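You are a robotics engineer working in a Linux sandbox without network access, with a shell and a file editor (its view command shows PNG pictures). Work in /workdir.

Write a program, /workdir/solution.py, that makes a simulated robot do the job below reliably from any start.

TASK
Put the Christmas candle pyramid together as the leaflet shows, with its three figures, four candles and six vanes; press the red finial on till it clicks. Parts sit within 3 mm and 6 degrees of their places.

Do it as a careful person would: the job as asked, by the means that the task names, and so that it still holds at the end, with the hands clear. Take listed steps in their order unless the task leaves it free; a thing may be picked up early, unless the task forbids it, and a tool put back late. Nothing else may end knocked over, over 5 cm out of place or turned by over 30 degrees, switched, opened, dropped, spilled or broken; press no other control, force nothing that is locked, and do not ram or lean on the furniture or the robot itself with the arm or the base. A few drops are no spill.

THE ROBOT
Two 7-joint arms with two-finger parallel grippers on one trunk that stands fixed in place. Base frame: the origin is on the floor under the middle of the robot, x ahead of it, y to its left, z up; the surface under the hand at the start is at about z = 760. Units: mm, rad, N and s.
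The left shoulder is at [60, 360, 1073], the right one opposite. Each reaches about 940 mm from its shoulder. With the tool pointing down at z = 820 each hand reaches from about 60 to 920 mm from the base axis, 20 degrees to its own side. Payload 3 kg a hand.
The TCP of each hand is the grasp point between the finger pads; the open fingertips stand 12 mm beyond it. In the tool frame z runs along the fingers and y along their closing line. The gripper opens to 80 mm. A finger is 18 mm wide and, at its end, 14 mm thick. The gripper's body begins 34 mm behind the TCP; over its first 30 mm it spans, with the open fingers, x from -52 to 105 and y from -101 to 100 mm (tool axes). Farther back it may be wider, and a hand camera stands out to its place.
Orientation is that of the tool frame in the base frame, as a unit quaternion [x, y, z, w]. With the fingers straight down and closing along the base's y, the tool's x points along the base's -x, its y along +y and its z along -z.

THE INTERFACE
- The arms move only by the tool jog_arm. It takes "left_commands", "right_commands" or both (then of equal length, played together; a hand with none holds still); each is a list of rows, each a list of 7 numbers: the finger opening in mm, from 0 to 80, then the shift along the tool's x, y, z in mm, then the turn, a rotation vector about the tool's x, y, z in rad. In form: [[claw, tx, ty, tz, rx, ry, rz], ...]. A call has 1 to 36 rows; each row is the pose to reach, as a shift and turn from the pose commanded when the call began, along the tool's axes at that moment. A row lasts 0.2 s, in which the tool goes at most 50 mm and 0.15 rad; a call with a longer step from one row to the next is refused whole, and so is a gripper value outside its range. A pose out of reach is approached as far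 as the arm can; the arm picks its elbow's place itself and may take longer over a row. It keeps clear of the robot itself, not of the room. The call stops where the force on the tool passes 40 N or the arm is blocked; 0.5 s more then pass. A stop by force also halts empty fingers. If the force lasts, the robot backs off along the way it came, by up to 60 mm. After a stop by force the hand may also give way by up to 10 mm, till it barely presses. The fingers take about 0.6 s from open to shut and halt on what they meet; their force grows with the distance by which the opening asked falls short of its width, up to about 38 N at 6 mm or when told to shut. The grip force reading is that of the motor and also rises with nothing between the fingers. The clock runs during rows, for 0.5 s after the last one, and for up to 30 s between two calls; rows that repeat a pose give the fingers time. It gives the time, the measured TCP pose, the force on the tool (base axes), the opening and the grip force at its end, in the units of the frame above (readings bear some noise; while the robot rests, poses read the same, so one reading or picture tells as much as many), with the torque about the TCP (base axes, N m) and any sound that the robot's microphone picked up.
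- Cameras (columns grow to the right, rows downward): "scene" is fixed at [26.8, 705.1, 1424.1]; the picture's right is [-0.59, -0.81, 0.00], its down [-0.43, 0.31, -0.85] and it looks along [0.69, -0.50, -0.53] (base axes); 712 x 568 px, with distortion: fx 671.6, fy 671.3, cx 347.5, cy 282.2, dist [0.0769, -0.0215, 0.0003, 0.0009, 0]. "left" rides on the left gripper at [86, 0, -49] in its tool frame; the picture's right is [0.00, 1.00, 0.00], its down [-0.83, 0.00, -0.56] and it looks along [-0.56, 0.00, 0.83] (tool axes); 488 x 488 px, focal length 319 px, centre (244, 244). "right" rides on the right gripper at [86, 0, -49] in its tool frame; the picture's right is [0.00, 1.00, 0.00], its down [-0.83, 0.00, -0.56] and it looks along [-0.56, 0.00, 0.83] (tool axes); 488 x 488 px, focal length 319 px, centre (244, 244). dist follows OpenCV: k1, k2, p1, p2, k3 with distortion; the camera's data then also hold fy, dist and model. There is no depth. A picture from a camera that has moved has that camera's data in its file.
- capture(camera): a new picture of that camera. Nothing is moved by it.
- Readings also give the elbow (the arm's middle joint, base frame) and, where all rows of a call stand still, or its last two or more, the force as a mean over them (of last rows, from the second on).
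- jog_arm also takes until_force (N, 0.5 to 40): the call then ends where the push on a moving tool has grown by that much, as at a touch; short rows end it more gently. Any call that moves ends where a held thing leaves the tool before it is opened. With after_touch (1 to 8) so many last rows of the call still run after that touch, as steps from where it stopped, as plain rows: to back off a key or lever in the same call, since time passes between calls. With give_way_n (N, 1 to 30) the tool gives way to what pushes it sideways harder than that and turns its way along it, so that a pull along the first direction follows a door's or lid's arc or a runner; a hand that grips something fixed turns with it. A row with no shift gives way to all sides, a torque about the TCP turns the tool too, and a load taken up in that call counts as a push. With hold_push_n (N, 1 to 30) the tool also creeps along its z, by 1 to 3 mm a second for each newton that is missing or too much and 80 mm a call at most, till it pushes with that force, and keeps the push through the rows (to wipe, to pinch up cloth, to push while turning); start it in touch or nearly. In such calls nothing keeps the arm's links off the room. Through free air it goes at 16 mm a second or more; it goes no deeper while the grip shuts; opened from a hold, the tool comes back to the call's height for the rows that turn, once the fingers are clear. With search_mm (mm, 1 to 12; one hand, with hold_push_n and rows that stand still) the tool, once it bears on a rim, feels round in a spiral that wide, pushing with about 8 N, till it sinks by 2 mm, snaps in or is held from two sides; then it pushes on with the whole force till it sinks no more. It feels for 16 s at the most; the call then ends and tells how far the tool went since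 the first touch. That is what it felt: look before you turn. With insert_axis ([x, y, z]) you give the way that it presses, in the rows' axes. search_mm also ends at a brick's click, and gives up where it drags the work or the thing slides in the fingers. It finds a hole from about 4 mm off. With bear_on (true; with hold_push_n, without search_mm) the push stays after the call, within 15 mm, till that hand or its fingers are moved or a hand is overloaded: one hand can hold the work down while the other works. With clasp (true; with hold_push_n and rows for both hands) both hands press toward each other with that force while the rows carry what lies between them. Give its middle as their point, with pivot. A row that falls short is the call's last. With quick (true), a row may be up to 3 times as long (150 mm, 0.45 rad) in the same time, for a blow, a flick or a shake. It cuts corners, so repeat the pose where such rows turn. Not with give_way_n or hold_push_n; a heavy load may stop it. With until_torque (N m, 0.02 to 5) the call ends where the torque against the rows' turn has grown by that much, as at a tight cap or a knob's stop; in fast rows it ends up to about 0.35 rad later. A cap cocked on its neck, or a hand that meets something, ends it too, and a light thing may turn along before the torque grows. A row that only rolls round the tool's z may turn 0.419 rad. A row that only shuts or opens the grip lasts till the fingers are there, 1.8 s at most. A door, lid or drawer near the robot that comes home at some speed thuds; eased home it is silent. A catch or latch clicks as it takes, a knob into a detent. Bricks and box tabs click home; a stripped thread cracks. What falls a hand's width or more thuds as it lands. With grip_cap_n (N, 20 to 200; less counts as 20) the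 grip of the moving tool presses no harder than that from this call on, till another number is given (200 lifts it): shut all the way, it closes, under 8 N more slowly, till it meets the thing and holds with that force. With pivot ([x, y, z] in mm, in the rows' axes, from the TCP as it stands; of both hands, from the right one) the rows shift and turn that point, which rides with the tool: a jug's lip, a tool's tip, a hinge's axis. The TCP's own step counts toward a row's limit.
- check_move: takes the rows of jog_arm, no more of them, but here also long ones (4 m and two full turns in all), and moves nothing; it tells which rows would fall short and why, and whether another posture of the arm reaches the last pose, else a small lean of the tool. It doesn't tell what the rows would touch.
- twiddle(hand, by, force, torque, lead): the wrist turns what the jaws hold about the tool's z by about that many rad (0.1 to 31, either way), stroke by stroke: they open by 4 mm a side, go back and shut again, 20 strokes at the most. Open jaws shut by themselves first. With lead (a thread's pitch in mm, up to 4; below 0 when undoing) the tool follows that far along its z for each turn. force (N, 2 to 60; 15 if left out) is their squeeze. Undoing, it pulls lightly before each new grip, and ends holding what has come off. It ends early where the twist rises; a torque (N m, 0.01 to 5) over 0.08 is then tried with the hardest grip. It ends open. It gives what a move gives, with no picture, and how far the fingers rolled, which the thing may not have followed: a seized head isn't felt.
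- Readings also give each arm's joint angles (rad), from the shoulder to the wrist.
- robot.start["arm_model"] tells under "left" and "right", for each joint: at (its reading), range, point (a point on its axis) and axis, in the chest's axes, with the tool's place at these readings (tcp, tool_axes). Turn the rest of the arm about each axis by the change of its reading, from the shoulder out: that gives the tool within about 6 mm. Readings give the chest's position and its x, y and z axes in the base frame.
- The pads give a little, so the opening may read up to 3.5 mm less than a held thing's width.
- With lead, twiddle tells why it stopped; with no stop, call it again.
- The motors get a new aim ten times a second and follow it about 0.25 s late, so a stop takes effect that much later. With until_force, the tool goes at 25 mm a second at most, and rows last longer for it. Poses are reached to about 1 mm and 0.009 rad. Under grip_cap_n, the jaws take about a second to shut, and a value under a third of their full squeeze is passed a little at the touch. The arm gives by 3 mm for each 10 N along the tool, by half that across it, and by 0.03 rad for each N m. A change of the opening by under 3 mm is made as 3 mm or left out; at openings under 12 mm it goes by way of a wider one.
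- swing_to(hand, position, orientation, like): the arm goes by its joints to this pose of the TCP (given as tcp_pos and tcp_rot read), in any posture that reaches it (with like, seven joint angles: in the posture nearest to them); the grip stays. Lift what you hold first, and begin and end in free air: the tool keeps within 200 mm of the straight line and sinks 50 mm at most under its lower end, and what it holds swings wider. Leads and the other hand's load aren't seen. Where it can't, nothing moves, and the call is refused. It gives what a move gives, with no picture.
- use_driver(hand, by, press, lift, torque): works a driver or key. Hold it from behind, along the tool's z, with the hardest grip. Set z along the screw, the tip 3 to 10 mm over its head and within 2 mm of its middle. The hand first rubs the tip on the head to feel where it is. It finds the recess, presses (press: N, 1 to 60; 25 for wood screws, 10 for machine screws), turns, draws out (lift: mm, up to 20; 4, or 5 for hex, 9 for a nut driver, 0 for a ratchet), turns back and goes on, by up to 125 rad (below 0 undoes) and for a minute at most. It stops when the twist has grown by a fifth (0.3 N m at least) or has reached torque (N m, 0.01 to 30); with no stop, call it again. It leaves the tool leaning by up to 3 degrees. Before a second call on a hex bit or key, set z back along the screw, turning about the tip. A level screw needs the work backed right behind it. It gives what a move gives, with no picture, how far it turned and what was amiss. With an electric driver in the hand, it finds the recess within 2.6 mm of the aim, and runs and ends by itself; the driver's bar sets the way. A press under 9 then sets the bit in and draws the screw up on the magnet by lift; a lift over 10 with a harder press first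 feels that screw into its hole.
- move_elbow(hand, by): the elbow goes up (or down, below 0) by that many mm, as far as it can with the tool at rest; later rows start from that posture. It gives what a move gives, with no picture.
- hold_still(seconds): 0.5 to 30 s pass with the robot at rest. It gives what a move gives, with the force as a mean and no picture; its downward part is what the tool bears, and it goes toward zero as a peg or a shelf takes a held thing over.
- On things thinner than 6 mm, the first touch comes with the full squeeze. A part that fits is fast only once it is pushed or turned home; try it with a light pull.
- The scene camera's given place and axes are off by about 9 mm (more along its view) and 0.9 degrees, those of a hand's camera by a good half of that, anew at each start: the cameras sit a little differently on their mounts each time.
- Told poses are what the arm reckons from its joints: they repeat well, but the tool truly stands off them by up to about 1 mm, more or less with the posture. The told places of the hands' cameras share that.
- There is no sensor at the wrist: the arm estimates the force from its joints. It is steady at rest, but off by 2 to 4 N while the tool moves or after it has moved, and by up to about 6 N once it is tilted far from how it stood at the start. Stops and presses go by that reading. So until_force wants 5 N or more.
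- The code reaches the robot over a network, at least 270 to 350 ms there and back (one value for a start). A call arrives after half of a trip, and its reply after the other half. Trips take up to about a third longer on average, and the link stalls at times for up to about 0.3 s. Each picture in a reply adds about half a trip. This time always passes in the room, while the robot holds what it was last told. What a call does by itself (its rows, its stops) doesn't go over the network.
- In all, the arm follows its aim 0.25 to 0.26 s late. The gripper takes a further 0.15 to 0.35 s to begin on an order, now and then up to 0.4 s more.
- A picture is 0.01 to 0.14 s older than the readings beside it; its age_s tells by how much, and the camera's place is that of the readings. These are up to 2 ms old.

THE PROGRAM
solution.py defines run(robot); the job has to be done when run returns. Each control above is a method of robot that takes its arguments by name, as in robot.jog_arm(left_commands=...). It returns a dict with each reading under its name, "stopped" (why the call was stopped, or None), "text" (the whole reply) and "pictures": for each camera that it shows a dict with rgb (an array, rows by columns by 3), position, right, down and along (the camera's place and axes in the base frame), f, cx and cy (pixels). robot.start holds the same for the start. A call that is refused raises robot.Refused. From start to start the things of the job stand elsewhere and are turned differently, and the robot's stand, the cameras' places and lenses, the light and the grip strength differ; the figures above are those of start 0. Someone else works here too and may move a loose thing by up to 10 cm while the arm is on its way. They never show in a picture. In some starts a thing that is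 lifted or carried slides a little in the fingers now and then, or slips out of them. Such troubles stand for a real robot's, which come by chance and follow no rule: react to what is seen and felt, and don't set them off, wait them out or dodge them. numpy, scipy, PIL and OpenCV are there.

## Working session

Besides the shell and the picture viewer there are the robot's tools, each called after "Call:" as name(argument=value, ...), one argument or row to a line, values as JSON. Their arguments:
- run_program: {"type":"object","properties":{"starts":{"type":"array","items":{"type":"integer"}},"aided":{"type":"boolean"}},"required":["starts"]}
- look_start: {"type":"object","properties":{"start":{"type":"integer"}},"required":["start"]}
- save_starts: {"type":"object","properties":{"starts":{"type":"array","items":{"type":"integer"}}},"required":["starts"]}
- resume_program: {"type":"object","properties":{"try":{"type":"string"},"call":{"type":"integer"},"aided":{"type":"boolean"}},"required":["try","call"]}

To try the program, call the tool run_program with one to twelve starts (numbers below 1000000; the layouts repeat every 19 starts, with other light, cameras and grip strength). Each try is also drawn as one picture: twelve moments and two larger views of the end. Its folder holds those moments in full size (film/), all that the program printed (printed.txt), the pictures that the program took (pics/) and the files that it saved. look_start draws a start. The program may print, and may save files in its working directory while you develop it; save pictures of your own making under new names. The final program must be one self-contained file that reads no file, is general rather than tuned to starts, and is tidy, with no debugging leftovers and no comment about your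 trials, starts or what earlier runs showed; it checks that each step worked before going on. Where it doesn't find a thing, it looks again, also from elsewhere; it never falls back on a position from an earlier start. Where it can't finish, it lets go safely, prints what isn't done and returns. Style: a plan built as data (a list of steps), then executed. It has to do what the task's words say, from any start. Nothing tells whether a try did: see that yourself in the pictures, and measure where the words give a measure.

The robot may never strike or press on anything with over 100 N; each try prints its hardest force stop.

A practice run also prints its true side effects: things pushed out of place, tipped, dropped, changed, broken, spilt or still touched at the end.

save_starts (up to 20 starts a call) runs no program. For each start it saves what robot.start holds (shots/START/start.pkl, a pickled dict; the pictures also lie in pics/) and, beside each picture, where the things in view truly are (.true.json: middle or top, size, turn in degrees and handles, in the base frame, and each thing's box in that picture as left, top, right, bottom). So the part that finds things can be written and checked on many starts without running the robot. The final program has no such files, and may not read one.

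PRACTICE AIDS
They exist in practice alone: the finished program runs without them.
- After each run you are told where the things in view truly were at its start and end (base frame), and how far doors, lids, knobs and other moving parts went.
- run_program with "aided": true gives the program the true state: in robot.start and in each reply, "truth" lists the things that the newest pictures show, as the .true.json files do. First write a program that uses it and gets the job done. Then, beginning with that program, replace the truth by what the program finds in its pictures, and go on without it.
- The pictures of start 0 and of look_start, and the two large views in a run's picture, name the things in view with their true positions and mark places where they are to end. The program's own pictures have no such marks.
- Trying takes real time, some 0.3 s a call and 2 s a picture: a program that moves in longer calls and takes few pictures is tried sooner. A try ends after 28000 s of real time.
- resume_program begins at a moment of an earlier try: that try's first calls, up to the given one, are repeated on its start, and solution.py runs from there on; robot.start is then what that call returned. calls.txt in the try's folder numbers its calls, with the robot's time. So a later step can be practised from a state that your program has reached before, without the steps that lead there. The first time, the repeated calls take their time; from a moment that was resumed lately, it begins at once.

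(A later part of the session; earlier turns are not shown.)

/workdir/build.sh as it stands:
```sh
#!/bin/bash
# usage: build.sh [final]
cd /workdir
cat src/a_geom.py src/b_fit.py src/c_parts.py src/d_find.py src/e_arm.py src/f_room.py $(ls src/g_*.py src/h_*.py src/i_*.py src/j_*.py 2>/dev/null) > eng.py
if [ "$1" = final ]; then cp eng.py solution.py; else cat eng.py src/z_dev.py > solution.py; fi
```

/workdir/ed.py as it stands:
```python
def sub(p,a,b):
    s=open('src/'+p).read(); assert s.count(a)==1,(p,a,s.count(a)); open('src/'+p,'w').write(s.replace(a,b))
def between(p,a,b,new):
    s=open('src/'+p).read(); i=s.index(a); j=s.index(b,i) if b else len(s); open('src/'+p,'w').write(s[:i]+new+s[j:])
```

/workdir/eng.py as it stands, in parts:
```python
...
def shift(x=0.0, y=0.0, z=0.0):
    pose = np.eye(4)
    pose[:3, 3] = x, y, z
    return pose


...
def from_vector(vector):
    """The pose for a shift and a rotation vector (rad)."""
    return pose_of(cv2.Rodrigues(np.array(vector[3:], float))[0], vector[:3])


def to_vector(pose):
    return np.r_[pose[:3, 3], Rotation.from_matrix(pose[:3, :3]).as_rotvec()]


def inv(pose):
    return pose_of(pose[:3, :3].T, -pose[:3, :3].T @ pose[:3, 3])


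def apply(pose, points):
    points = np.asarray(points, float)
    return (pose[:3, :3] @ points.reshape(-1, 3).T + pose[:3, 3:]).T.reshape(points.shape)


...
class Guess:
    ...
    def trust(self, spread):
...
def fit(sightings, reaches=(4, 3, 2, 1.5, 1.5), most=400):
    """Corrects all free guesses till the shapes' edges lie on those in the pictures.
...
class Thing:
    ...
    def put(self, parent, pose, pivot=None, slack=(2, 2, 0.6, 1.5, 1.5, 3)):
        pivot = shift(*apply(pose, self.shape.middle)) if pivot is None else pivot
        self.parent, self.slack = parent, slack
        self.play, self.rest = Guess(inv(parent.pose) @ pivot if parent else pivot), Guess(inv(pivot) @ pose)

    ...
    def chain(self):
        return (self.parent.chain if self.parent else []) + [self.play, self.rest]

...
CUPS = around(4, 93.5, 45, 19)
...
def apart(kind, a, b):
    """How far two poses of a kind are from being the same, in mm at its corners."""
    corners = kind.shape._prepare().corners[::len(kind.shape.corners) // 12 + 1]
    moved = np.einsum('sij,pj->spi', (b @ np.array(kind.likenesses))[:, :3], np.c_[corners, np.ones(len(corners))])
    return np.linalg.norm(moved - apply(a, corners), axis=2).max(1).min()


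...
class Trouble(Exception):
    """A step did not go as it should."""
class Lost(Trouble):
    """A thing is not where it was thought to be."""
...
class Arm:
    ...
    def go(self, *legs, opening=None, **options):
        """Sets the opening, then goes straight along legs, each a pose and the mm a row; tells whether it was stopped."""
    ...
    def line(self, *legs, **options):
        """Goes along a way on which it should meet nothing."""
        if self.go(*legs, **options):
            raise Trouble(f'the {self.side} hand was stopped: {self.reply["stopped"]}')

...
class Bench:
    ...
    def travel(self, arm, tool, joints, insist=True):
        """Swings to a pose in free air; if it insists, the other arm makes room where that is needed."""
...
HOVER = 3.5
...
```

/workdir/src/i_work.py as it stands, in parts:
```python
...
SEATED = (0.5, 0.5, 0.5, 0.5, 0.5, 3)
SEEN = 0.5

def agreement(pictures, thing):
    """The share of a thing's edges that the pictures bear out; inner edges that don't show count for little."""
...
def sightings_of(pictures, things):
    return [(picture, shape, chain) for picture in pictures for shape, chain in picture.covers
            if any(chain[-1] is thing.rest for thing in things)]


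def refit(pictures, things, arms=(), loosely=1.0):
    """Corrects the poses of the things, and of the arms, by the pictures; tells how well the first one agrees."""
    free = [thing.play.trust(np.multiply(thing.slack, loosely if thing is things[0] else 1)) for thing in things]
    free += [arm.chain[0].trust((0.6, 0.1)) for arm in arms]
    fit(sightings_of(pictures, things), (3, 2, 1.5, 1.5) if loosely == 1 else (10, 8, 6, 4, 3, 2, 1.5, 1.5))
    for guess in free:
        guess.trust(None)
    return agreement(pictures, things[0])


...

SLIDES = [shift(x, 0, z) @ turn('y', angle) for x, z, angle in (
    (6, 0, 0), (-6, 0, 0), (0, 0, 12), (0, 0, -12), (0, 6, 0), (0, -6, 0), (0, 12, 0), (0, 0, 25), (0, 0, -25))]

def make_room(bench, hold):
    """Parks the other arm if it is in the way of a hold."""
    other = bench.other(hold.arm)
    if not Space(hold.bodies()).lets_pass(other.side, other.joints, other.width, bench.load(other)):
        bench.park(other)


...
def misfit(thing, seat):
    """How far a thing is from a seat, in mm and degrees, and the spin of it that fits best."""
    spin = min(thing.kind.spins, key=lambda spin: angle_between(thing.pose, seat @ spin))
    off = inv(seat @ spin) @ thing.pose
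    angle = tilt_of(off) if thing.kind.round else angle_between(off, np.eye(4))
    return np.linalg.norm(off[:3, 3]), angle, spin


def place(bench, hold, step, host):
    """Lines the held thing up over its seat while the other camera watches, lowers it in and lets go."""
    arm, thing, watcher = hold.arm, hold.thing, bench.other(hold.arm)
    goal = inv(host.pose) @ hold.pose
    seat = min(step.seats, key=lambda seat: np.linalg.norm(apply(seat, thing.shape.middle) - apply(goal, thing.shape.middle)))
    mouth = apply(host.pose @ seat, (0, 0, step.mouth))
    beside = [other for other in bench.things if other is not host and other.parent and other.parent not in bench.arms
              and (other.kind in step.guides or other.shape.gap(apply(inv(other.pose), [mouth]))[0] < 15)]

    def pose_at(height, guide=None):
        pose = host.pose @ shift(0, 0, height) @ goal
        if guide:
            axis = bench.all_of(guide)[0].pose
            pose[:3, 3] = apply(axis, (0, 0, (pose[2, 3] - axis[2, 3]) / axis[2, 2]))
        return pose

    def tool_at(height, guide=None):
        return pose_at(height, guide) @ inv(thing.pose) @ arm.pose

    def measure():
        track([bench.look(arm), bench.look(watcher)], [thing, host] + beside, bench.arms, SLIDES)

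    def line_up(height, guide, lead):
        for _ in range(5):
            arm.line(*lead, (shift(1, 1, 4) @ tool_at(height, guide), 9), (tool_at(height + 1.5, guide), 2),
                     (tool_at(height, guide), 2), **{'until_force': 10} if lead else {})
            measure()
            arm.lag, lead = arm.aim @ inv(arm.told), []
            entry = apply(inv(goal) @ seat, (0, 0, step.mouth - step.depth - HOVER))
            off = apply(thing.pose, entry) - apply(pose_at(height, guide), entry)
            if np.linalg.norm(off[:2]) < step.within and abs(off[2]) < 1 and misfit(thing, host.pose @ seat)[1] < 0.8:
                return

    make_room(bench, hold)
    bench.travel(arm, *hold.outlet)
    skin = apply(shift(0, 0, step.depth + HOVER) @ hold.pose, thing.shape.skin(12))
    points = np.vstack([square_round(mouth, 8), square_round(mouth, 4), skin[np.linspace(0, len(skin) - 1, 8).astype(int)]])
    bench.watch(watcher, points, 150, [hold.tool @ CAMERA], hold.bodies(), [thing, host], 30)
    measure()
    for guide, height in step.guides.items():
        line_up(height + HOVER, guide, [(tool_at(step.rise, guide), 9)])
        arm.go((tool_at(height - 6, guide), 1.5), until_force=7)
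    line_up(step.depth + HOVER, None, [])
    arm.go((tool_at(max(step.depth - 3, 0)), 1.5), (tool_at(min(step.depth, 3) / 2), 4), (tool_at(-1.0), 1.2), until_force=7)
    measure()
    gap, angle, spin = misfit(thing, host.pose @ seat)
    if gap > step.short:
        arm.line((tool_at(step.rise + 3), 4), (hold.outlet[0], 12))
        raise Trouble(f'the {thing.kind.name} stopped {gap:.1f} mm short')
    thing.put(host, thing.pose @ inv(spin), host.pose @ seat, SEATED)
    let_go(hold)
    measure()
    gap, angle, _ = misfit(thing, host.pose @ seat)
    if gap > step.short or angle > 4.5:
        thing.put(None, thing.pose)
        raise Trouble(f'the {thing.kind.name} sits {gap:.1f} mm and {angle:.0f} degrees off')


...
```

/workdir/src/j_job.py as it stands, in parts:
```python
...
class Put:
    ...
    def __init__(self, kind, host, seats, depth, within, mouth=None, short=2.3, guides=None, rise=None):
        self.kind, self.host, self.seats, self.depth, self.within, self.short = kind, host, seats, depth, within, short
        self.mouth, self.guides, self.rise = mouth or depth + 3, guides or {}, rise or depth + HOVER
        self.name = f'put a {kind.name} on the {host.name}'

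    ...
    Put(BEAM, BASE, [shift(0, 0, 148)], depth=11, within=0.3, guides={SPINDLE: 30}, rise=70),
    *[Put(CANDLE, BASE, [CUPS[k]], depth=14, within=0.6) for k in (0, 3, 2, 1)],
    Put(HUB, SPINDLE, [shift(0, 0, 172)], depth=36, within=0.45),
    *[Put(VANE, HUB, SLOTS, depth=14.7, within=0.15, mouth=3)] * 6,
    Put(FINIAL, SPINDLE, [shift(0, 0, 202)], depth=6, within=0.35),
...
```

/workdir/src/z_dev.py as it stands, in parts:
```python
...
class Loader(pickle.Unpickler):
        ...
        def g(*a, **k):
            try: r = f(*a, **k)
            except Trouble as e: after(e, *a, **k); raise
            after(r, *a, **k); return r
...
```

```bash
cd /workdir && cat > tmp/k.py <<'EOF'
from ed import *
between('i_work.py','def refit(','SLIDES = ','''def refit(pictures, things, arms=(), loosely=1.0, reach=3):
    """Corrects the poses of the things, and of the arms, by the pictures; tells how well the first one agrees."""
    free = [thing.play.trust(np.multiply(thing.slack, loosely if thing is things[0] else 1)) for thing in things]
    free += [arm.chain[0].trust((0.6, 0.1)) for arm in arms]
    fit(sightings_of(pictures, things), [each for each in (10, 8, 6, 4, 3, 2, 1.5, 1.5) if each <= reach])
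    for guess in free:
        guess.trust(None)
    return agreement(pictures, things[0])


def track(pictures, things, arms=(), nudges=()):
    """Refits the first of the things, which may have moved a little, e.g. by one of the nudges; else it is lost."""
    guesses, same = [thing.play for thing in things] + [arm.chain[0] for arm in arms], np.eye(4)
    before, start, results = [guess.pose for guess in guesses], things[0].pose, []
    for loosely, reach, nudge in [(1, 3, same), (1, 6, same), (3, 10, same)] + [(2, 10, nudge) for nudge in nudges]:
        for guess, pose in zip(guesses, [before[0] @ nudge] + before[1:]):
            guess.pose = pose
        share = refit(pictures, things, arms, loosely, reach)
        share -= min(0.05, apart(things[0].kind, start, things[0].pose) / 200)
        results.append((share, [guess.pose for guess in guesses]))
        if len(results) > 1 and max(result[0] for result in results) > 0.7:
            break
    share, poses = max(results, key=lambda result: result[0])
    for guess, pose in zip(guesses, poses if share > SEEN else before):
        guess.pose = pose
    if share <= SEEN:
        raise Lost(things[0])


''')
sub('i_work.py','SEEN = 0.5','SEEN = 0.47')
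between('i_work.py','    def line_up(','    make_room(bench, hold)\n    bench.travel(arm, *hold.outlet)\n    skin','''    def line_up(height, guide, lead):
        for _ in range(5):
            arm.line(*lead, (shift(1, 1, 4) @ tool_at(height, guide), 5), (tool_at(height + 1.5, guide), 2),
                     (tool_at(height, guide), 2), until_force=10)
            measure()
            lags.append(to_vector(inv(arm.told) @ arm.aim))
            arm.lag, lead = arm.told @ from_vector(np.mean(lags, axis=0)) @ inv(arm.told), []
            entry = apply(inv(goal) @ seat, (0, 0, step.mouth - step.depth - HOVER))
            off = apply(thing.pose, entry) - apply(pose_at(height, guide), entry)
            if np.linalg.norm(off[:2]) < step.within and abs(off[2]) < 1 and misfit(thing, host.pose @ seat)[1] < 0.8:
                return

''')
between('i_work.py','    line_up(step.depth + HOVER, None, [])','    thing.put(host, thing.pose @ inv(spin)','''    lead = []
    for _ in range(step.tries):
        line_up(step.depth + HOVER, None, lead)
        arm.go((tool_at(max(step.depth - 3, 0)), 1.5), (tool_at(min(step.depth, 3) / 2), 4), (tool_at(-1.0), 1.2),
               until_force=7)
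        measure()
        gap, angle, spin = misfit(thing, host.pose @ seat)
        if gap <= step.short:
            break
        lead = [(shift(0, 0, step.depth + HOVER - gap) @ arm.pose, 3)]
    else:
        arm.line(*lead, (tool_at(step.rise + 3), 4), (hold.outlet[0], 12))
        raise Trouble(f'the {thing.kind.name} stopped {gap:.1f} mm short')
''')
sub('i_work.py',"    goal = inv(host.pose) @ hold.pose\n","    goal, lags = inv(host.pose) @ hold.pose, []\n")
sub('j_job.py',"        self.name = f'put a {kind.name} on the {host.name}'","        self.name, self.tries = f'put a {kind.name} on the {host.name}', 4")
sub('j_job.py',"[CUPS[k]], depth=14,","[CUPS[k] @ shift(0, 0, 0.8)], depth=13.2,")
sub('j_job.py',"[shift(0, 0, 172)], depth=36,","[shift(0, 0, 172.4)], depth=35.6,")
sub('j_job.py',"depth=14.7, within=0.15,","depth=14.7, within=0.25,")
EOF
python tmp/k.py; PYTHONPATH=. python tmp/k.py 2>&1 | tail -3; ./build.sh; echo '{"from":"020_start23/ck14.pkl","until":17,"keep":1}' > dev.json; python -c "import solution"
```

```text
    s=open('src/'+p).read(); assert s.count(a)==1,(p,a,s.count(a)); open('src/'+p,'w').write(s.replace(a,b))
                                    ^^^^^^^^^^^^^
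AssertionError: ('i_work.py', 'SEEN = 0.5', 0)
```

```bash
cd /workdir && sed -n 1,62p src/i_work.py | tail -36; sed -n '/^def place/,/^def put_down/p' src/i_work.py; grep -n "tries\|CUPS\|172" src/j_job.py
```

```text
def refit(pictures, things, arms=(), loosely=1.0, reach=3):
    """Corrects the poses of the things, and of the arms, by the pictures; tells how well the first one agrees."""
    free = [thing.play.trust(np.multiply(thing.slack, loosely if thing is things[0] else 1)) for thing in things]
    free += [arm.chain[0].trust((0.6, 0.1)) for arm in arms]
    fit(sightings_of(pictures, things), [each for each in (10, 8, 6, 4, 3, 2, 1.5, 1.5) if each <= reach])
    for guess in free:
        guess.trust(None)
    return agreement(pictures, things[0])


def track(pictures, things, arms=(), nudges=()):
    """Refits the first of the things, which may have moved a little, e.g. by one of the nudges; else it is lost."""
    guesses, same = [thing.play for thing in things] + [arm.chain[0] for arm in arms], np.eye(4)
    before, start, results = [guess.pose for guess in guesses], things[0].pose, []
    for loosely, reach, nudge in [(1, 3, same), (1, 6, same), (3, 10, same)] + [(2, 10, nudge) for nudge in nudges]:
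        for guess, pose in zip(guesses, [before[0] @ nudge] + before[1:]):
            guess.pose = pose
        share = refit(pictures, things, arms, loosely, reach)
        share -= min(0.05, apart(things[0].kind, start, things[0].pose) / 200)
        results.append((share, [guess.pose for guess in guesses]))
        if len(results) > 1 and max(result[0] for result in results) > 0.7:
            break
    share, poses = max(results, key=lambda result: result[0])
    for guess, pose in zip(guesses, poses if share > SEEN else before):
        guess.pose = pose
    if share <= SEEN:
        raise Lost(things[0])


SLIDES = [shift(x, 0, z) @ turn('y', angle) for x, z, angle in (
    (6, 0, 0), (-6, 0, 0), (0, 0, 12), (0, 0, -12), (0, 6, 0), (0, -6, 0), (0, 12, 0), (0, 0, 25), (0, 0, -25))]


def make_room(bench, hold):
    """Parks the other arm if it is in the way of a hold."""
def place(bench, hold, step, host):
    """Lines the held thing up over its seat while the other camera watches, lowers it in and lets go."""
    arm, thing, watcher = hold.arm, hold.thing, bench.other(hold.arm)
    goal, lags = inv(host.pose) @ hold.pose, []
    seat = min(step.seats, key=lambda seat: np.linalg.norm(apply(seat, thing.shape.middle) - apply(goal, thing.shape.middle)))
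    mouth = apply(host.pose @ seat, (0, 0, step.mouth))
    beside = [other for other in bench.things if other is not host and other.parent and other.parent not in bench.arms
              and (other.kind in step.guides or other.shape.gap(apply(inv(other.pose), [mouth]))[0] < 15)]

    def pose_at(height, guide=None):
        pose = host.pose @ shift(0, 0, height) @ goal
        if guide:
            axis = bench.all_of(guide)[0].pose
            pose[:3, 3] = apply(axis, (0, 0, (pose[2, 3] - axis[2, 3]) / axis[2, 2]))
        return pose

    def tool_at(height, guide=None):
        return pose_at(height, guide) @ inv(thing.pose) @ arm.pose

    def measure():
        track([bench.look(arm), bench.look(watcher)], [thing, host] + beside, bench.arms, SLIDES)

    def line_up(height, guide, lead):
        for _ in range(5):
            arm.line(*lead, (shift(1, 1, 4) @ tool_at(height, guide), 5), (tool_at(height + 1.5, guide), 2),
                     (tool_at(height, guide), 2), until_force=10)
            measure()
            lags.append(to_vector(inv(arm.told) @ arm.aim))
            arm.lag, lead = arm.told @ from_vector(np.mean(lags, axis=0)) @ inv(arm.told), []
            entry = apply(inv(goal) @ seat, (0, 0, step.mouth - step.depth - HOVER))
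            off = apply(thing.pose, entry) - apply(pose_at(height, guide), entry)
            if np.linalg.norm(off[:2]) < step.within and abs(off[2]) < 1 and misfit(thing, host.pose @ seat)[1] < 0.8:
                return

    make_room(bench, hold)
    bench.travel(arm, *hold.outlet)
    skin = apply(shift(0, 0, step.depth + HOVER) @ hold.pose, thing.shape.skin(12))
    points = np.vstack([square_round(mouth, 8), square_round(mouth, 4), skin[np.linspace(0, len(skin) - 1, 8).astype(int)]])
    bench.watch(watcher, points, 150, [hold.tool @ CAMERA], hold.bodies(), [thing, host], 30)
    measure()
    for guide, height in step.guides.items():
        line_up(height + HOVER, guide, [(tool_at(step.rise, guide), 9)])
        arm.go((tool_at(height - 6, guide), 1.5), until_force=7)
    lead = []
    for _ in range(step.tries):
        line_up(step.depth + HOVER, None, lead)
        arm.go((tool_at(max(step.depth - 3, 0)), 1.5), (tool_at(min(step.depth, 3) / 2), 4), (tool_at(-1.0), 1.2),
               until_force=7)
        measure()
        gap, angle, spin = misfit(thing, host.pose @ seat)
        if gap <= step.short:
            break
        lead = [(shift(0, 0, step.depth + HOVER - gap) @ arm.pose, 3)]
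    else:
        arm.line(*lead, (tool_at(step.rise + 3), 4), (hold.outlet[0], 12))
        raise Trouble(f'the {thing.kind.name} stopped {gap:.1f} mm short')
    thing.put(host, thing.pose @ inv(spin), host.pose @ seat, SEATED)
    let_go(hold)
    measure()
    gap, angle, _ = misfit(thing, host.pose @ seat)
    if gap > step.short or angle > 4.5:
        thing.put(None, thing.pose)
        raise Trouble(f'the {thing.kind.name} sits {gap:.1f} mm and {angle:.0f} degrees off')


def put_down(bench, hold):
14:        self.name, self.tries = f'put a {kind.name} on the {host.name}', 4
80:    *[Put(CANDLE, BASE, [CUPS[k] @ shift(0, 0, 0.8)], depth=13.2, within=0.6) for k in (0, 3, 2, 1)],
81:    Put(HUB, SPINDLE, [shift(0, 0, 172.4)], depth=35.6, within=0.45),
```

Call:
resume_program(
  try="020_start23",
  call=492,
)

```text
start 23: the program ran to its end; ended at 1024 s after 115 calls; force stops 0; side effects: none; picture: runs/021_start23/film.png
truly, at the start (base frame, mm): pyramid base middle [770.0, 20.0, 776.0], turned -90.0 degrees; pyramid turntable middle [707.0, 242.0, 785.0], turned -90.0 degrees; pyramid spindle middle [854.0, 405.0, 874.0], turned -90.0 degrees; little spruce middle [666.0, 431.0, 803.0], turned -90.0 degrees; little spruce middle [792.0, 399.0, 803.0], turned -28.0 degrees; turned pillar middle [854.0, 449.0, 849.0], turned -90.0 degrees; turned pillar middle [854.0, 361.0, 849.0], turned -90.0 degrees; cross beam middle [638.0, -333.0, 776.0], turned -92.0 degrees; pyramid candle middle [854.0, 317.0, 807.0], turned -90.0 degrees; pyramid candle middle [854.0, 273.0, 807.0], turned -90.0 degrees; pyramid candle middle [855.0, 229.0, 807.0], turned -90.0 degrees; pyramid candle middle [855.0, 185.0, 807.0], turned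 -90.0 degrees; rotor hub middle [673.0, -169.0, 783.0], turned -92.0 degrees; rotor vane middle [598.0, -8.0, 772.0], turned 111.0 degrees; rotor vane middle [806.0, -207.0, 789.0], turned -2.0 degrees; rotor vane middle [804.0, -258.0, 789.0], turned -2.0 degrees
truly, at the end (base frame, mm): pyramid base middle [770.0, 20.0, 776.0], turned -90.0 degrees; pyramid turntable middle [770.0, 19.0, 797.0], turned 152.0 degrees; pyramid spindle middle [770.0, 20.0, 870.0], turned -116.0 degrees; little bear middle [730.0, 18.0, 802.0], turned -91.0 degrees; little spruce middle [791.0, -14.0, 819.0], turned 168.0 degrees; little spruce middle [789.0, 54.0, 819.0], turned 167.0 degrees; turned pillar middle [770.0, 98.0, 843.0], turned -133.0 degrees; turned pillar middle [770.0, -58.0, 843.0], turned -155.0 degrees; cross beam middle [770.0, 20.0, 914.0], turned -90.0 degrees; pyramid candle middle [836.0, -46.0, 817.0], turned -161.0 degrees; pyramid candle middle [704.0, -46.0, 817.0], turned -71.0 degrees; pyramid candle middle [704.0, 86.0, 817.0], turned -77.0 degrees; pyramid candle middle [836.0, 86.0, 817.0], turned -128.0 degrees; rotor hub middle [770.0, 20.0, 951.0], turned -144.0 degrees; rotor vane middle [598.0, -8.0, 772.0], turned 111.0 degrees; rotor vane middle [825.0, 59.0, 957.0], turned 35.0 degrees
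ALL STEPS DONE
calls 607 sim 1022.7 real 288 cpu 16
```

```bash
cd /workdir; cut -c1-200 runs/021_start23/log.txt
```

```text
 492   847s choose vane cost 2.5 [ 767.92 -257.61  786.12] yaw -1.6 tilt 2.2 r[w12 o28 at [ 0  0 15] lean 2 az 357]  -> r[w12 o28 at [ 0  0 15] lean 0 az 84]
 493   851s     r swing_to   tcp [ 783.8 -114.5 1002.9] F [ 0.2 -0.1  0.6] w 35.0 
 494   854s     r swing_to   tcp [ 770.4 -257.4  857.6] F [-0.5 -1.6  0.5] w 35.0 
 495   854s   track vane  0.75 n2 [ 767.82 -258.8   786.58] yaw -1.9 tilt 4.6
 496   857s     r jog_arm 5  tcp [ 769.8 -258.2  822.6] F [ 0.1 -0.5 -0.7] w 28.0 
 497   857s   track vane  0.76 n2 [ 767.85 -258.39  786.23] yaw -2.1 tilt 3.3
 498   859s     r jog_arm 5 {'until_force': 12} tcp [ 769.2 -257.5  801.1] F [ 0.6 -2.  -0.2] w 28.0 
 499   861s     r jog_arm 1  tcp [ 769.  -257.4  800.9] F [ 0.1 -0.7 -0.1] w 11.3 
 500   863s     r jog_arm 8  tcp [ 768.4 -257.4  854.1] F [-0.6 -1.4 -1.4] w 11.3 
 501   863s   track vane  0.72 n3 in hand [-0.76  0.09  0.09  0.57  0.34 -0.05]
 501   863s choose vane cost 1.4 [ 767.6  -258.22  839.91] yaw -1.8 tilt 1.9 inhand  -> r[w12 o28 at [ 1  0 15] lean 1 az 276]
 502   867s     r swing_to   tcp [ 775.  -106.9 1011.5] F [ 0.6 -0.2 -1.2] w 11.3 
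 503   870s     r swing_to   tcp [ 746.1    1.5 1036.1] F [-0.4 -1.7 -1.3] w 11.3 
 504   873s     l swing_to   tcp [ 622.2  121.3 1027. ] F [-1.5 -1.   3.6] w 29.7 
 505   877s     l swing_to   tcp [674.6  24.5 933.4] F [-2.  -1.2  4.4] w 29.7 
 507   877s   track vane  0.72 n3 in hand [-0.84 -0.01  0.1   0.58  0.44  0.13] on host [ 17.11 -25.68  83.3   -0.31  -0.23 -60.35]
 508   881s     r jog_arm 12 {'until_force': 10} tcp [745.3   1.4 987.2] F [-0.2 -1.4 -0.5] w 11.3 
 510   881s   track vane  0.78 n2 in hand [-0.83  0.01  0.13  0.56  0.46  0.15] on host [ 16.14 -25.84  34.79  -0.1    0.12 -59.71]
 511   884s     r jog_arm 4 {'until_force': 10} tcp [745.2   2.7 987.6] F [ 0.7 -1.5  0.8] w 11.3 
 513   884s   track vane  0.79 n2 in hand [-0.82  0.02  0.11  0.58  0.46  0.15] on host [ 14.76 -25.94  35.32  -0.08   0.12 -60.22]
 514   888s     r jog_arm 4 {'until_force': 10} tcp [745.1   2.7 987.9] F [ 0.7 -0.6 -0.4] w 11.3 
 516   888s   track vane  0.79 n2 in hand [-0.82  0.01  0.12  0.55  0.46  0.16] on host [ 14.57 -26.02  35.51  -0.15   0.12 -60.16]
 517   890s     r jog_arm 4 {'until_force': 10} tcp [745.3   2.2 988.5] F [-0.3 -0.8  0.5] w 11.3 
 519   890s   track vane  0.78 n2 in hand [-0.81  0.01  0.11  0.6   0.48  0.18] on host [ 15.46 -25.76  35.97   0.35  -0.17 -60.19]
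 520   894s     r jog_arm 4 {'until_force': 10} tcp [745.3   3.1 988.3] F [ 0.7 -1.9 -0.6] w 11.3 
 522   894s   track vane  0.78 n2 in hand [-0.82  0.01  0.1   0.55  0.45  0.18] on host [ 14.66 -25.76  35.82   0.27  -0.15 -60.17]
 523   898s     r jog_arm 11 {'until_force': 7} tcp [744.9   2.1 968.7] F [-0.5 -0.6  1.2] w 11.3 
 525   898s   track vane  0.79 n2 in hand [-0.8   0.03  0.15  0.62  0.54  0.18] on host [ 15.33 -25.98  16.71  -0.65  -1.75 -60.02]
 526   903s     r jog_arm 8  tcp [ 744.8    1.7 1025.1] F [ 0.  -1.  -0.1] w 28.3 
 528   903s   track vane  0.83 n3 [745.98   1.23 955.31] yaw -144.7 tilt 4.9 on host [ 15.5  -26.42  17.12   1.66   2.67 -59.91]
 528   903s CHECKPOINT 15 call 528 real 89
 528   903s choose vane cost 3.6 [ 769.38 -206.59  786.16] yaw -2.1 tilt 2.6 r[w12 o28 at [-1  0 15] lean 17 az 178]  -> r[w12 o28 at [-1  0 15] lean 22 az 215]
 529   908s     r swing_to   tcp [ 602.8 -205.6 1043.7] F [ 1.1 -0.1  0.9] w 28.3 
 530   911s     r swing_to   tcp [ 753.2 -205.7  853.9] F [-1.3 -1.2  0.8] w 28.3 
 531   911s   track vane  0.71 n2 [ 768.66 -206.54  786.69] yaw -2.2 tilt 3.7
 532   914s     r jog_arm 5  tcp [ 763.4 -206.6  822.4] F [-0.6 -0.6  0. ] w 28.3 
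 533   914s   track vane  0.72 n2 [ 769.06 -206.64  786.23] yaw -2.2 tilt 3.4
 534   916s     r jog_arm 5 {'until_force': 12} tcp [ 769.6 -207.3  800.6] F [-0.5 -0.9  1.1] w 28.3 
 535   918s     r jog_arm 1  tcp [ 769.4 -206.9  800.7] F [-0.5  0.7  1. ] w 11.5 
 536   920s     r jog_arm 7  tcp [ 770.2 -207.2  841.5] F [-0.4 -0.5 -1.6] w 11.5 
 537   920s   track vane  0.7 n12 in hand [-1.73  0.24  0.53 -0.48 -0.45  0.51]
 537   920s choose vane cost 2.0 [ 771.4  -207.54  827.4 ] yaw -2.5 tilt 2.3 inhand  -> r[w12 o28 at [-2  0 15] lean 21 az 214]
 538   923s     r swing_to   tcp [ 771.  -208.3  911.1] F [-0.6 -0.8  0.5] w 11.5 
 539   924s     r swing_to   tcp [ 725.5  -62.5 1036. ] F [ 0.2 -1.7 -0.2] w 11.5 
 540   926s     r swing_to   tcp [ 793.8   34.3 1036.9] F [-0.1 -2.2  1.7] w 11.5 
 541   928s     l swing_to   tcp [ 580.2   43.3 1013.5] F [-0.8 -2.5  2.2] w 29.7 
 542   931s     l swing_to   tcp [808.5 124.1 981.6] F [-1.5 -1.5  1.2] w 29.7 
 544   931s   track vane  0.73 n3 in hand [-0.42  0.13 -0.07 -0.81 -0.41  0.5 ] on host [-14.1   28.12  83.74  -0.03   0.18 120.23]
 545   936s     r jog_arm 13 {'until_force': 10} tcp [792.9  35.1 988.9] F [ 1.2 -0.5  1. ] w 11.5 
 547   936s   track vane  0.79 n2 in hand [-0.41  0.15 -0.09 -0.46 -0.31  0.48] on host [-14.12  25.87  35.28  -0.43  -0.06 120.14]
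 548   939s     r jog_arm 4 {'until_force': 10} tcp [792.9  35.6 988.2] F [ 0.7 -0.3  0.5] w 11.5 
 550   939s   track vane  0.8 n2 in hand [-0.38  0.1  -0.09 -0.41 -0.29  0.49] on host [-14.79  26.21  34.96   0.    -0.49 119.55]
 551   942s     r jog_arm 4 {'until_force': 10} tcp [792.9  35.8 989.1] F [ 0.5 -1.1  0.9] w 11.5 
 553   942s   track vane  0.8 n2 in hand [-0.37  0.13 -0.1  -0.39 -0.29  0.5 ] on host [-15.01  25.87  35.29  -0.09   0.11 120.02]
 554   947s     r jog_arm 11 {'until_force': 7} tcp [793.9  36.4 969.6] F [-0.7 -0.3  1.3] w 11.5 
 556   947s   track vane  0.88 n2 in hand [-0.44  0.28 -0.06 -0.44 -0.34  0.55] on host [-14.95  26.16  17.53   2.67  -0.74 119.9 ]
 557   951s     r jog_arm 8  tcp [ 777.4   25.9 1018.7] F [ 1.3 -0.3 -0.3] w 28.6 
 559   951s   track vane  0.84 n3 [795.41  36.56 956.1 ] yaw 34.8 tilt 2.7 on host [-15.11  26.63  17.12  -2.8    1.73 119.2 ]
 559   951s CHECKPOINT 16 call 559 real 172
 559   951s choose vane cost 5.3 [ 766.24 -308.43  785.84] yaw -1.9 tilt 2.3 r[w12 o28 at [ 1  0 15] lean 12 az 356]  -> r[w12 o18 at [ 1  0 15] lean 10 az 155]
 560   955s     r swing_to   tcp [ 805.5 -148.1  996.9] F [-0.1 -1.2 -0.4] w 28.6 
 561   956s     r swing_to   tcp [ 780.2 -311.1  854.3] F [-0.8 -0.1 -0.3] w 28.6 
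 562   956s   track vane  0.88 n2 [ 765.62 -308.7   786.23] yaw -2.1 tilt 3.2
 563   958s     r jog_arm 5  tcp [ 772.8 -309.5  822.5] F [ 0.9  0.5 -0.1] w 28.6 
 564   958s   track vane  0.84 n2 [ 765.33 -308.79  786.6 ] yaw -2.1 tilt 3.4
 565   961s     r jog_arm 5 {'until_force': 12} tcp [ 767.9 -309.9  800.7] F [-0.3 -1.3  0.1] w 28.6 
 566   962s     r jog_arm 1  tcp [ 767.5 -309.2  801.2] F [-2.   1.2 -0.7] w 11.5 
 567   964s     r jog_arm 7  tcp [ 768.3 -309.4  841.1] F [ 0.5 -0.1 -1.3] w 11.5 
 568   964s   track vane  0.73 n7 in hand [-1.56  0.45  0.94  0.26 -3.36  1.16]
 568   964s choose vane cost 5.2 [ 768.38 -309.79  825.51] yaw -3.1 tilt 1.1 inhand => l[w2 o18 at [62  0 12] lean 77 az 111] -> l[w2 o18 at [61  0 12] lean 90 az 96]
 569   970s     r swing_to   tcp [ 640.1 -179.4  879.7] F [ 1.8 -0.3  0. ] w 11.3 
 570   972s     l jog_arm 1  tcp [809.4 124.2 981.7] F [-2.6 -1.9  0.9] w 17.6 
 571   974s     l swing_to   tcp [ 658.1  -13.  1082.7] F [-0.4 -0.8  2.2] w 17.6 
 572   977s     l swing_to   tcp [594.2 -59.5 905.5] F [-1.8 -1.1  2.1] w 17.6 
 574   977s   track vane  0.63 n3 in hand [-1.77  0.3   1.14  0.52 -3.22  0.79]
 575   980s     l jog_arm 6  tcp [ 612.2 -102.7  895. ] F [-0.3 -1.2 -0.1] w 17.6 
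 576   980s   track vane  0.67 n3 in hand [ 1.42 -0.25 -0.44 -1.03 -1.54 -0.62]
 577   982s     l jog_arm 5 {'until_force': 12} tcp [ 620.1 -124.6  889.6] F [-2.8 -0.8  1.4] w 17.6 
 578   984s     l jog_arm 1  tcp [ 619.9 -124.7  889.7] F [-2.4 -2.6  1. ] w 1.5 
 579   987s     r jog_arm 11  tcp [ 626.2 -186.3  964.4] F [ 0.2 -0.9 -1. ] w 28.4 
 580   987s   track vane  0.77 n3 in hand [-3.9  -0.32  5.06  0.16  0.95  0.81]
 580   987s choose vane cost 0.6 [ 647.3  -183.05  864.59] yaw 111.4 tilt 14.3 inhand  -> l[w2 o18 at [66  4 13] lean 90 az 96]
 581   990s     l swing_to   tcp [ 569.4  -11.8 1003.1] F [-1.3 -2.9  2. ] w 1.5 
 582   992s     l swing_to   tcp [ 757.4  115.6 1032.6] F [-1.3 -3.3  2.2] w 1.5 
 583   994s     r swing_to   tcp [ 686.8  -73.9 1064.8] F [ 1.7 -0.9 -0.3] w 28.4 
 584   996s     r swing_to   tcp [ 731.3   16.8 1032.9] F [-1.3 -1.4  1.5] w 28.4 
 586   996s   track vane  0.76 n9 in hand [-0.16 -0.11  0.57  0.05  0.26  0.02] on host [ -35.15   -2.78   81.7    -0.9    -1.39 -179.17]
 587  1002s     l jog_arm 12 {'until_force': 10} tcp [762.2 110.6 986.8] F [-2.8 -2.3  0.8] w 1.5 
 589  1002s   track vane  0.73 n2 in hand [-0.44 -0.13  0.4   0.07  0.68 -0.27] on host [-29.67   0.47  36.04  -0.53   0.38 179.87]
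 590  1005s     l jog_arm 4 {'until_force': 10} tcp [761.6 110.6 986.5] F [-2.6 -2.1  2. ] w 1.5 
 592  1005s   track vane  0.75 n2 in hand [ 0.04 -0.13  0.49  0.07  0.25 -0.26] on host [ -30.3    -0.08   35.17   -0.6    -0.02 -179.7 ]
 593  1008s     l jog_arm 4 {'until_force': 10} tcp [762.  111.1 985.9] F [-1.4 -1.6  2.7] w 1.5 
 595  1008s   track vane  0.74 n2 in hand [-0.32 -0.14  0.36  0.07  0.6  -0.4 ] on host [-30.46  -0.14  35.29  -0.42  -0.1  179.43]
 596  1011s     l jog_arm 4 {'until_force': 10} tcp [762.1 110.6 986.2] F [-3.8 -2.4  2.4] w 1.5 
 598  1011s   track vane  0.75 n2 in hand [-0.62 -0.13  0.28  0.07  0.91 -0.34] on host [-30.1    0.41  35.01   0.13   0.14 179.68]
 599  1014s     l jog_arm 4 {'until_force': 10} tcp [761.1 110.1 986.3] F [-2.1 -3.   0.3] w 1.5 
 601  1014s   track vane  0.75 n2 in hand [-0.83 -0.13  0.35  0.1   1.1  -0.25] on host [-29.74  -0.6   35.19  -0.09   0.08 179.49]
 602  1018s     l jog_arm 11 {'until_force': 7} tcp [761.5 110.1 967.4] F [-2.3 -2.5  3.4] w 1.5 
 604  1018s   track vane  0.8 n2 in hand [-0.56 -0.03  0.4   0.35  0.92 -0.45] on host [ -29.85    0.08   16.77   -0.79   -0.45 -179.92]
 605  1023s     l jog_arm 8  tcp [755.5 165.7 967.9] F [-3.  -2.6 -0.7] w 18.6 
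 607  1023s   track vane  0.82 n3 [767.21  49.27 955.97] yaw 95.9 tilt 3.6 on host [ -30.32    0.08   17.36    5.04   -0.23 -179.63]
 607  1023s CHECKPOINT 17 call 607 real 288
```

View /workdir/runs/021_start23/step14.png

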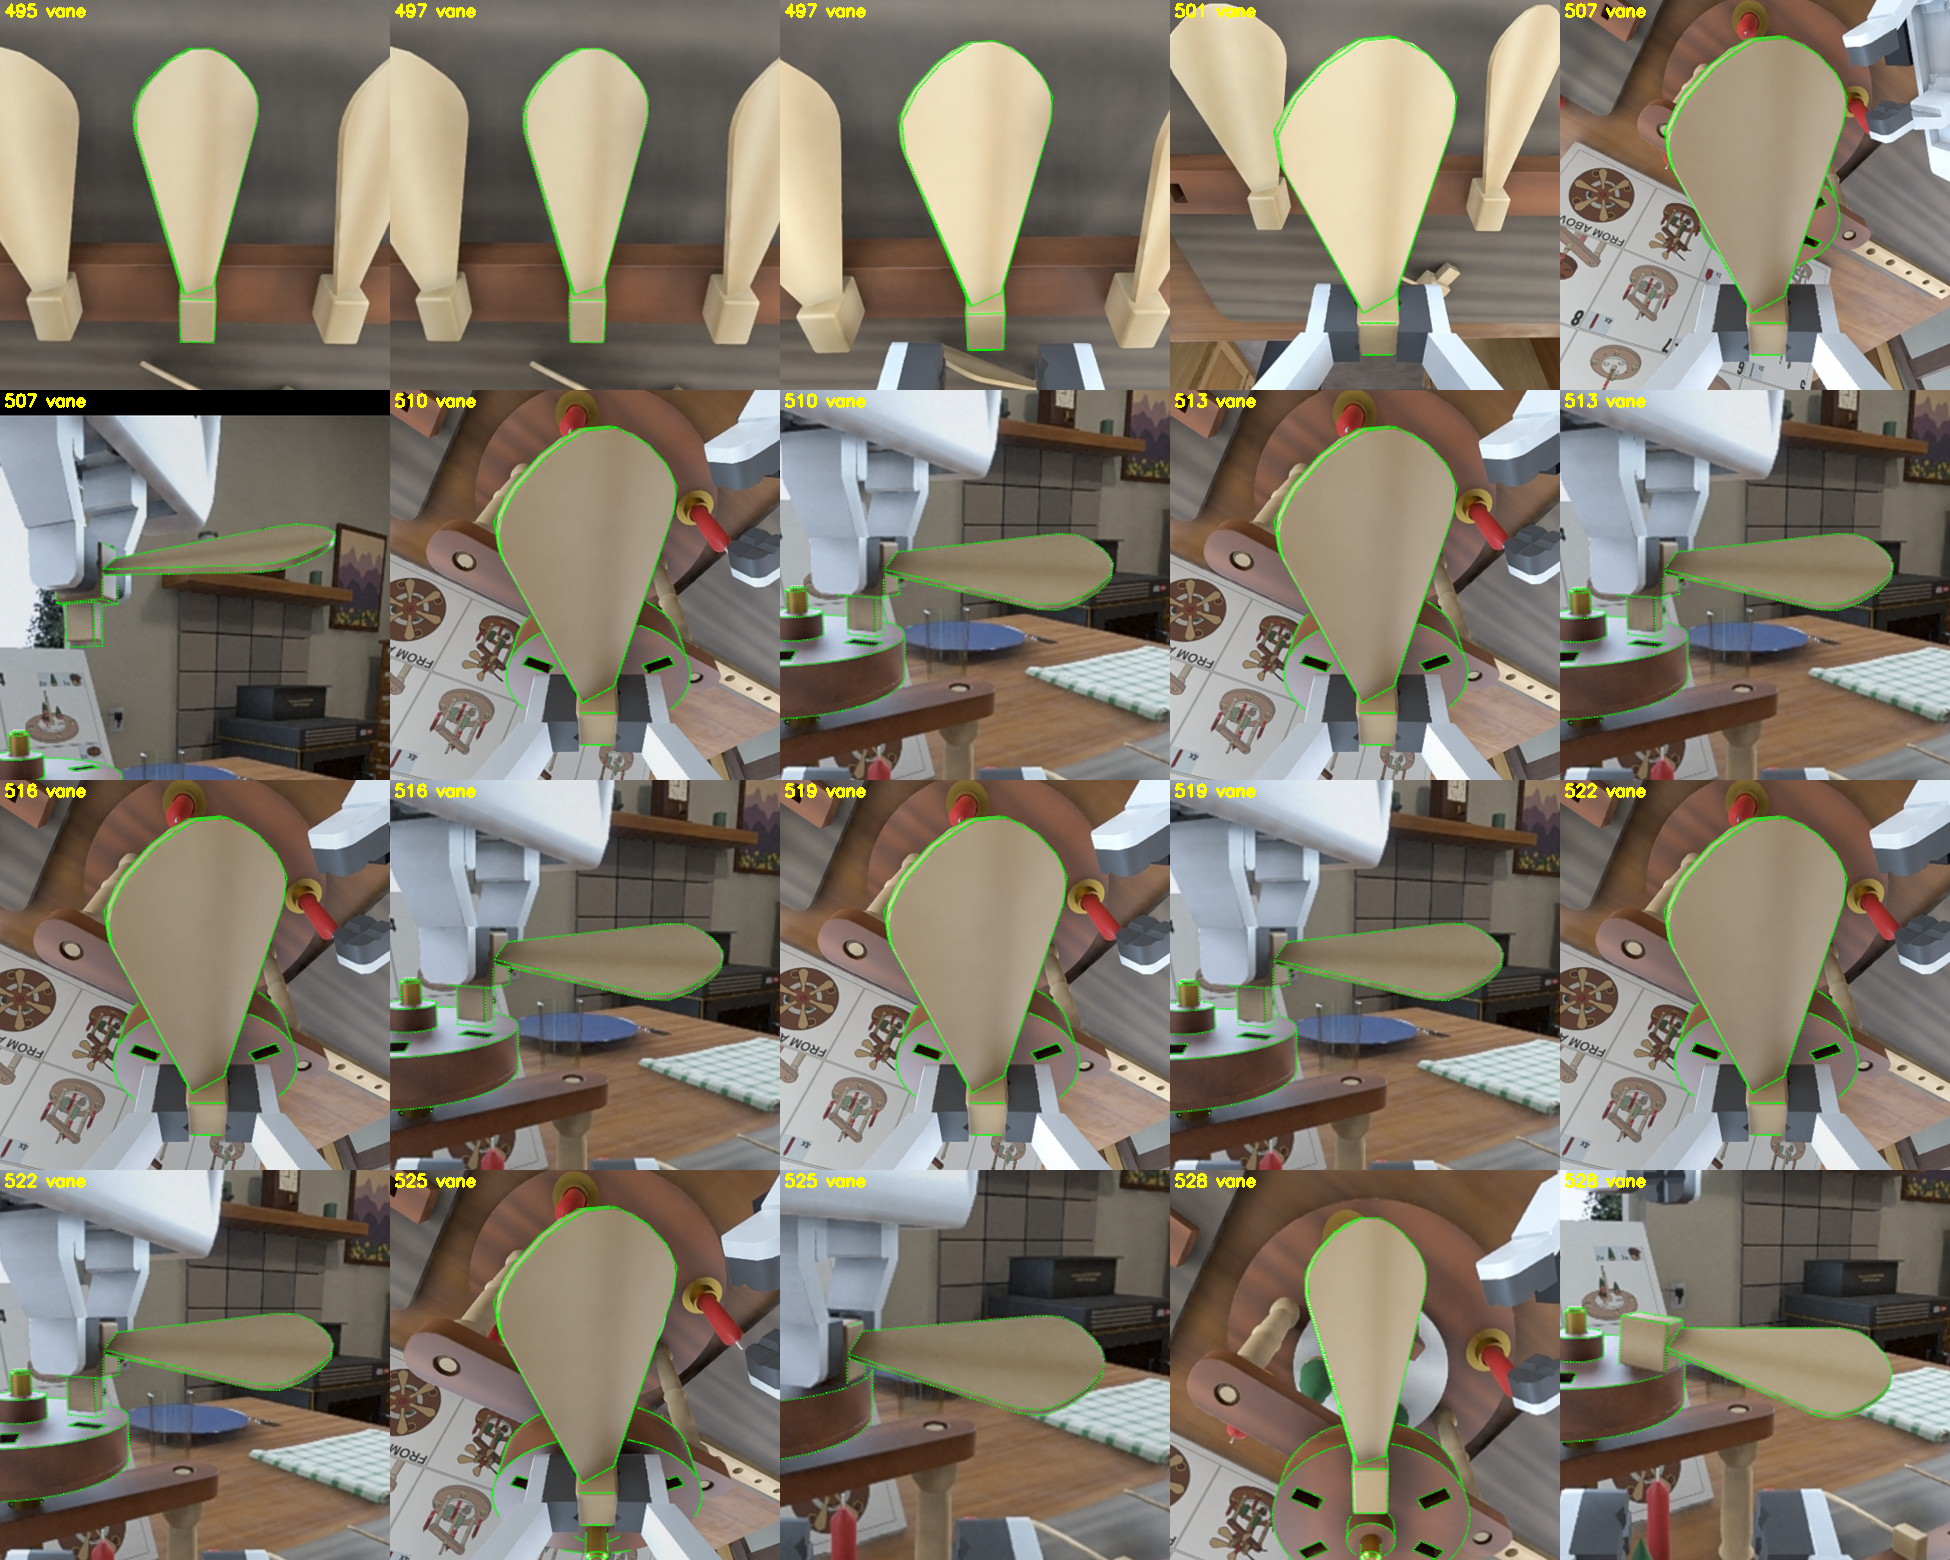

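```bash
cd /workdir && echo '{"until":0,"keep":1}' > dev.json
```

```text
(no output)
```

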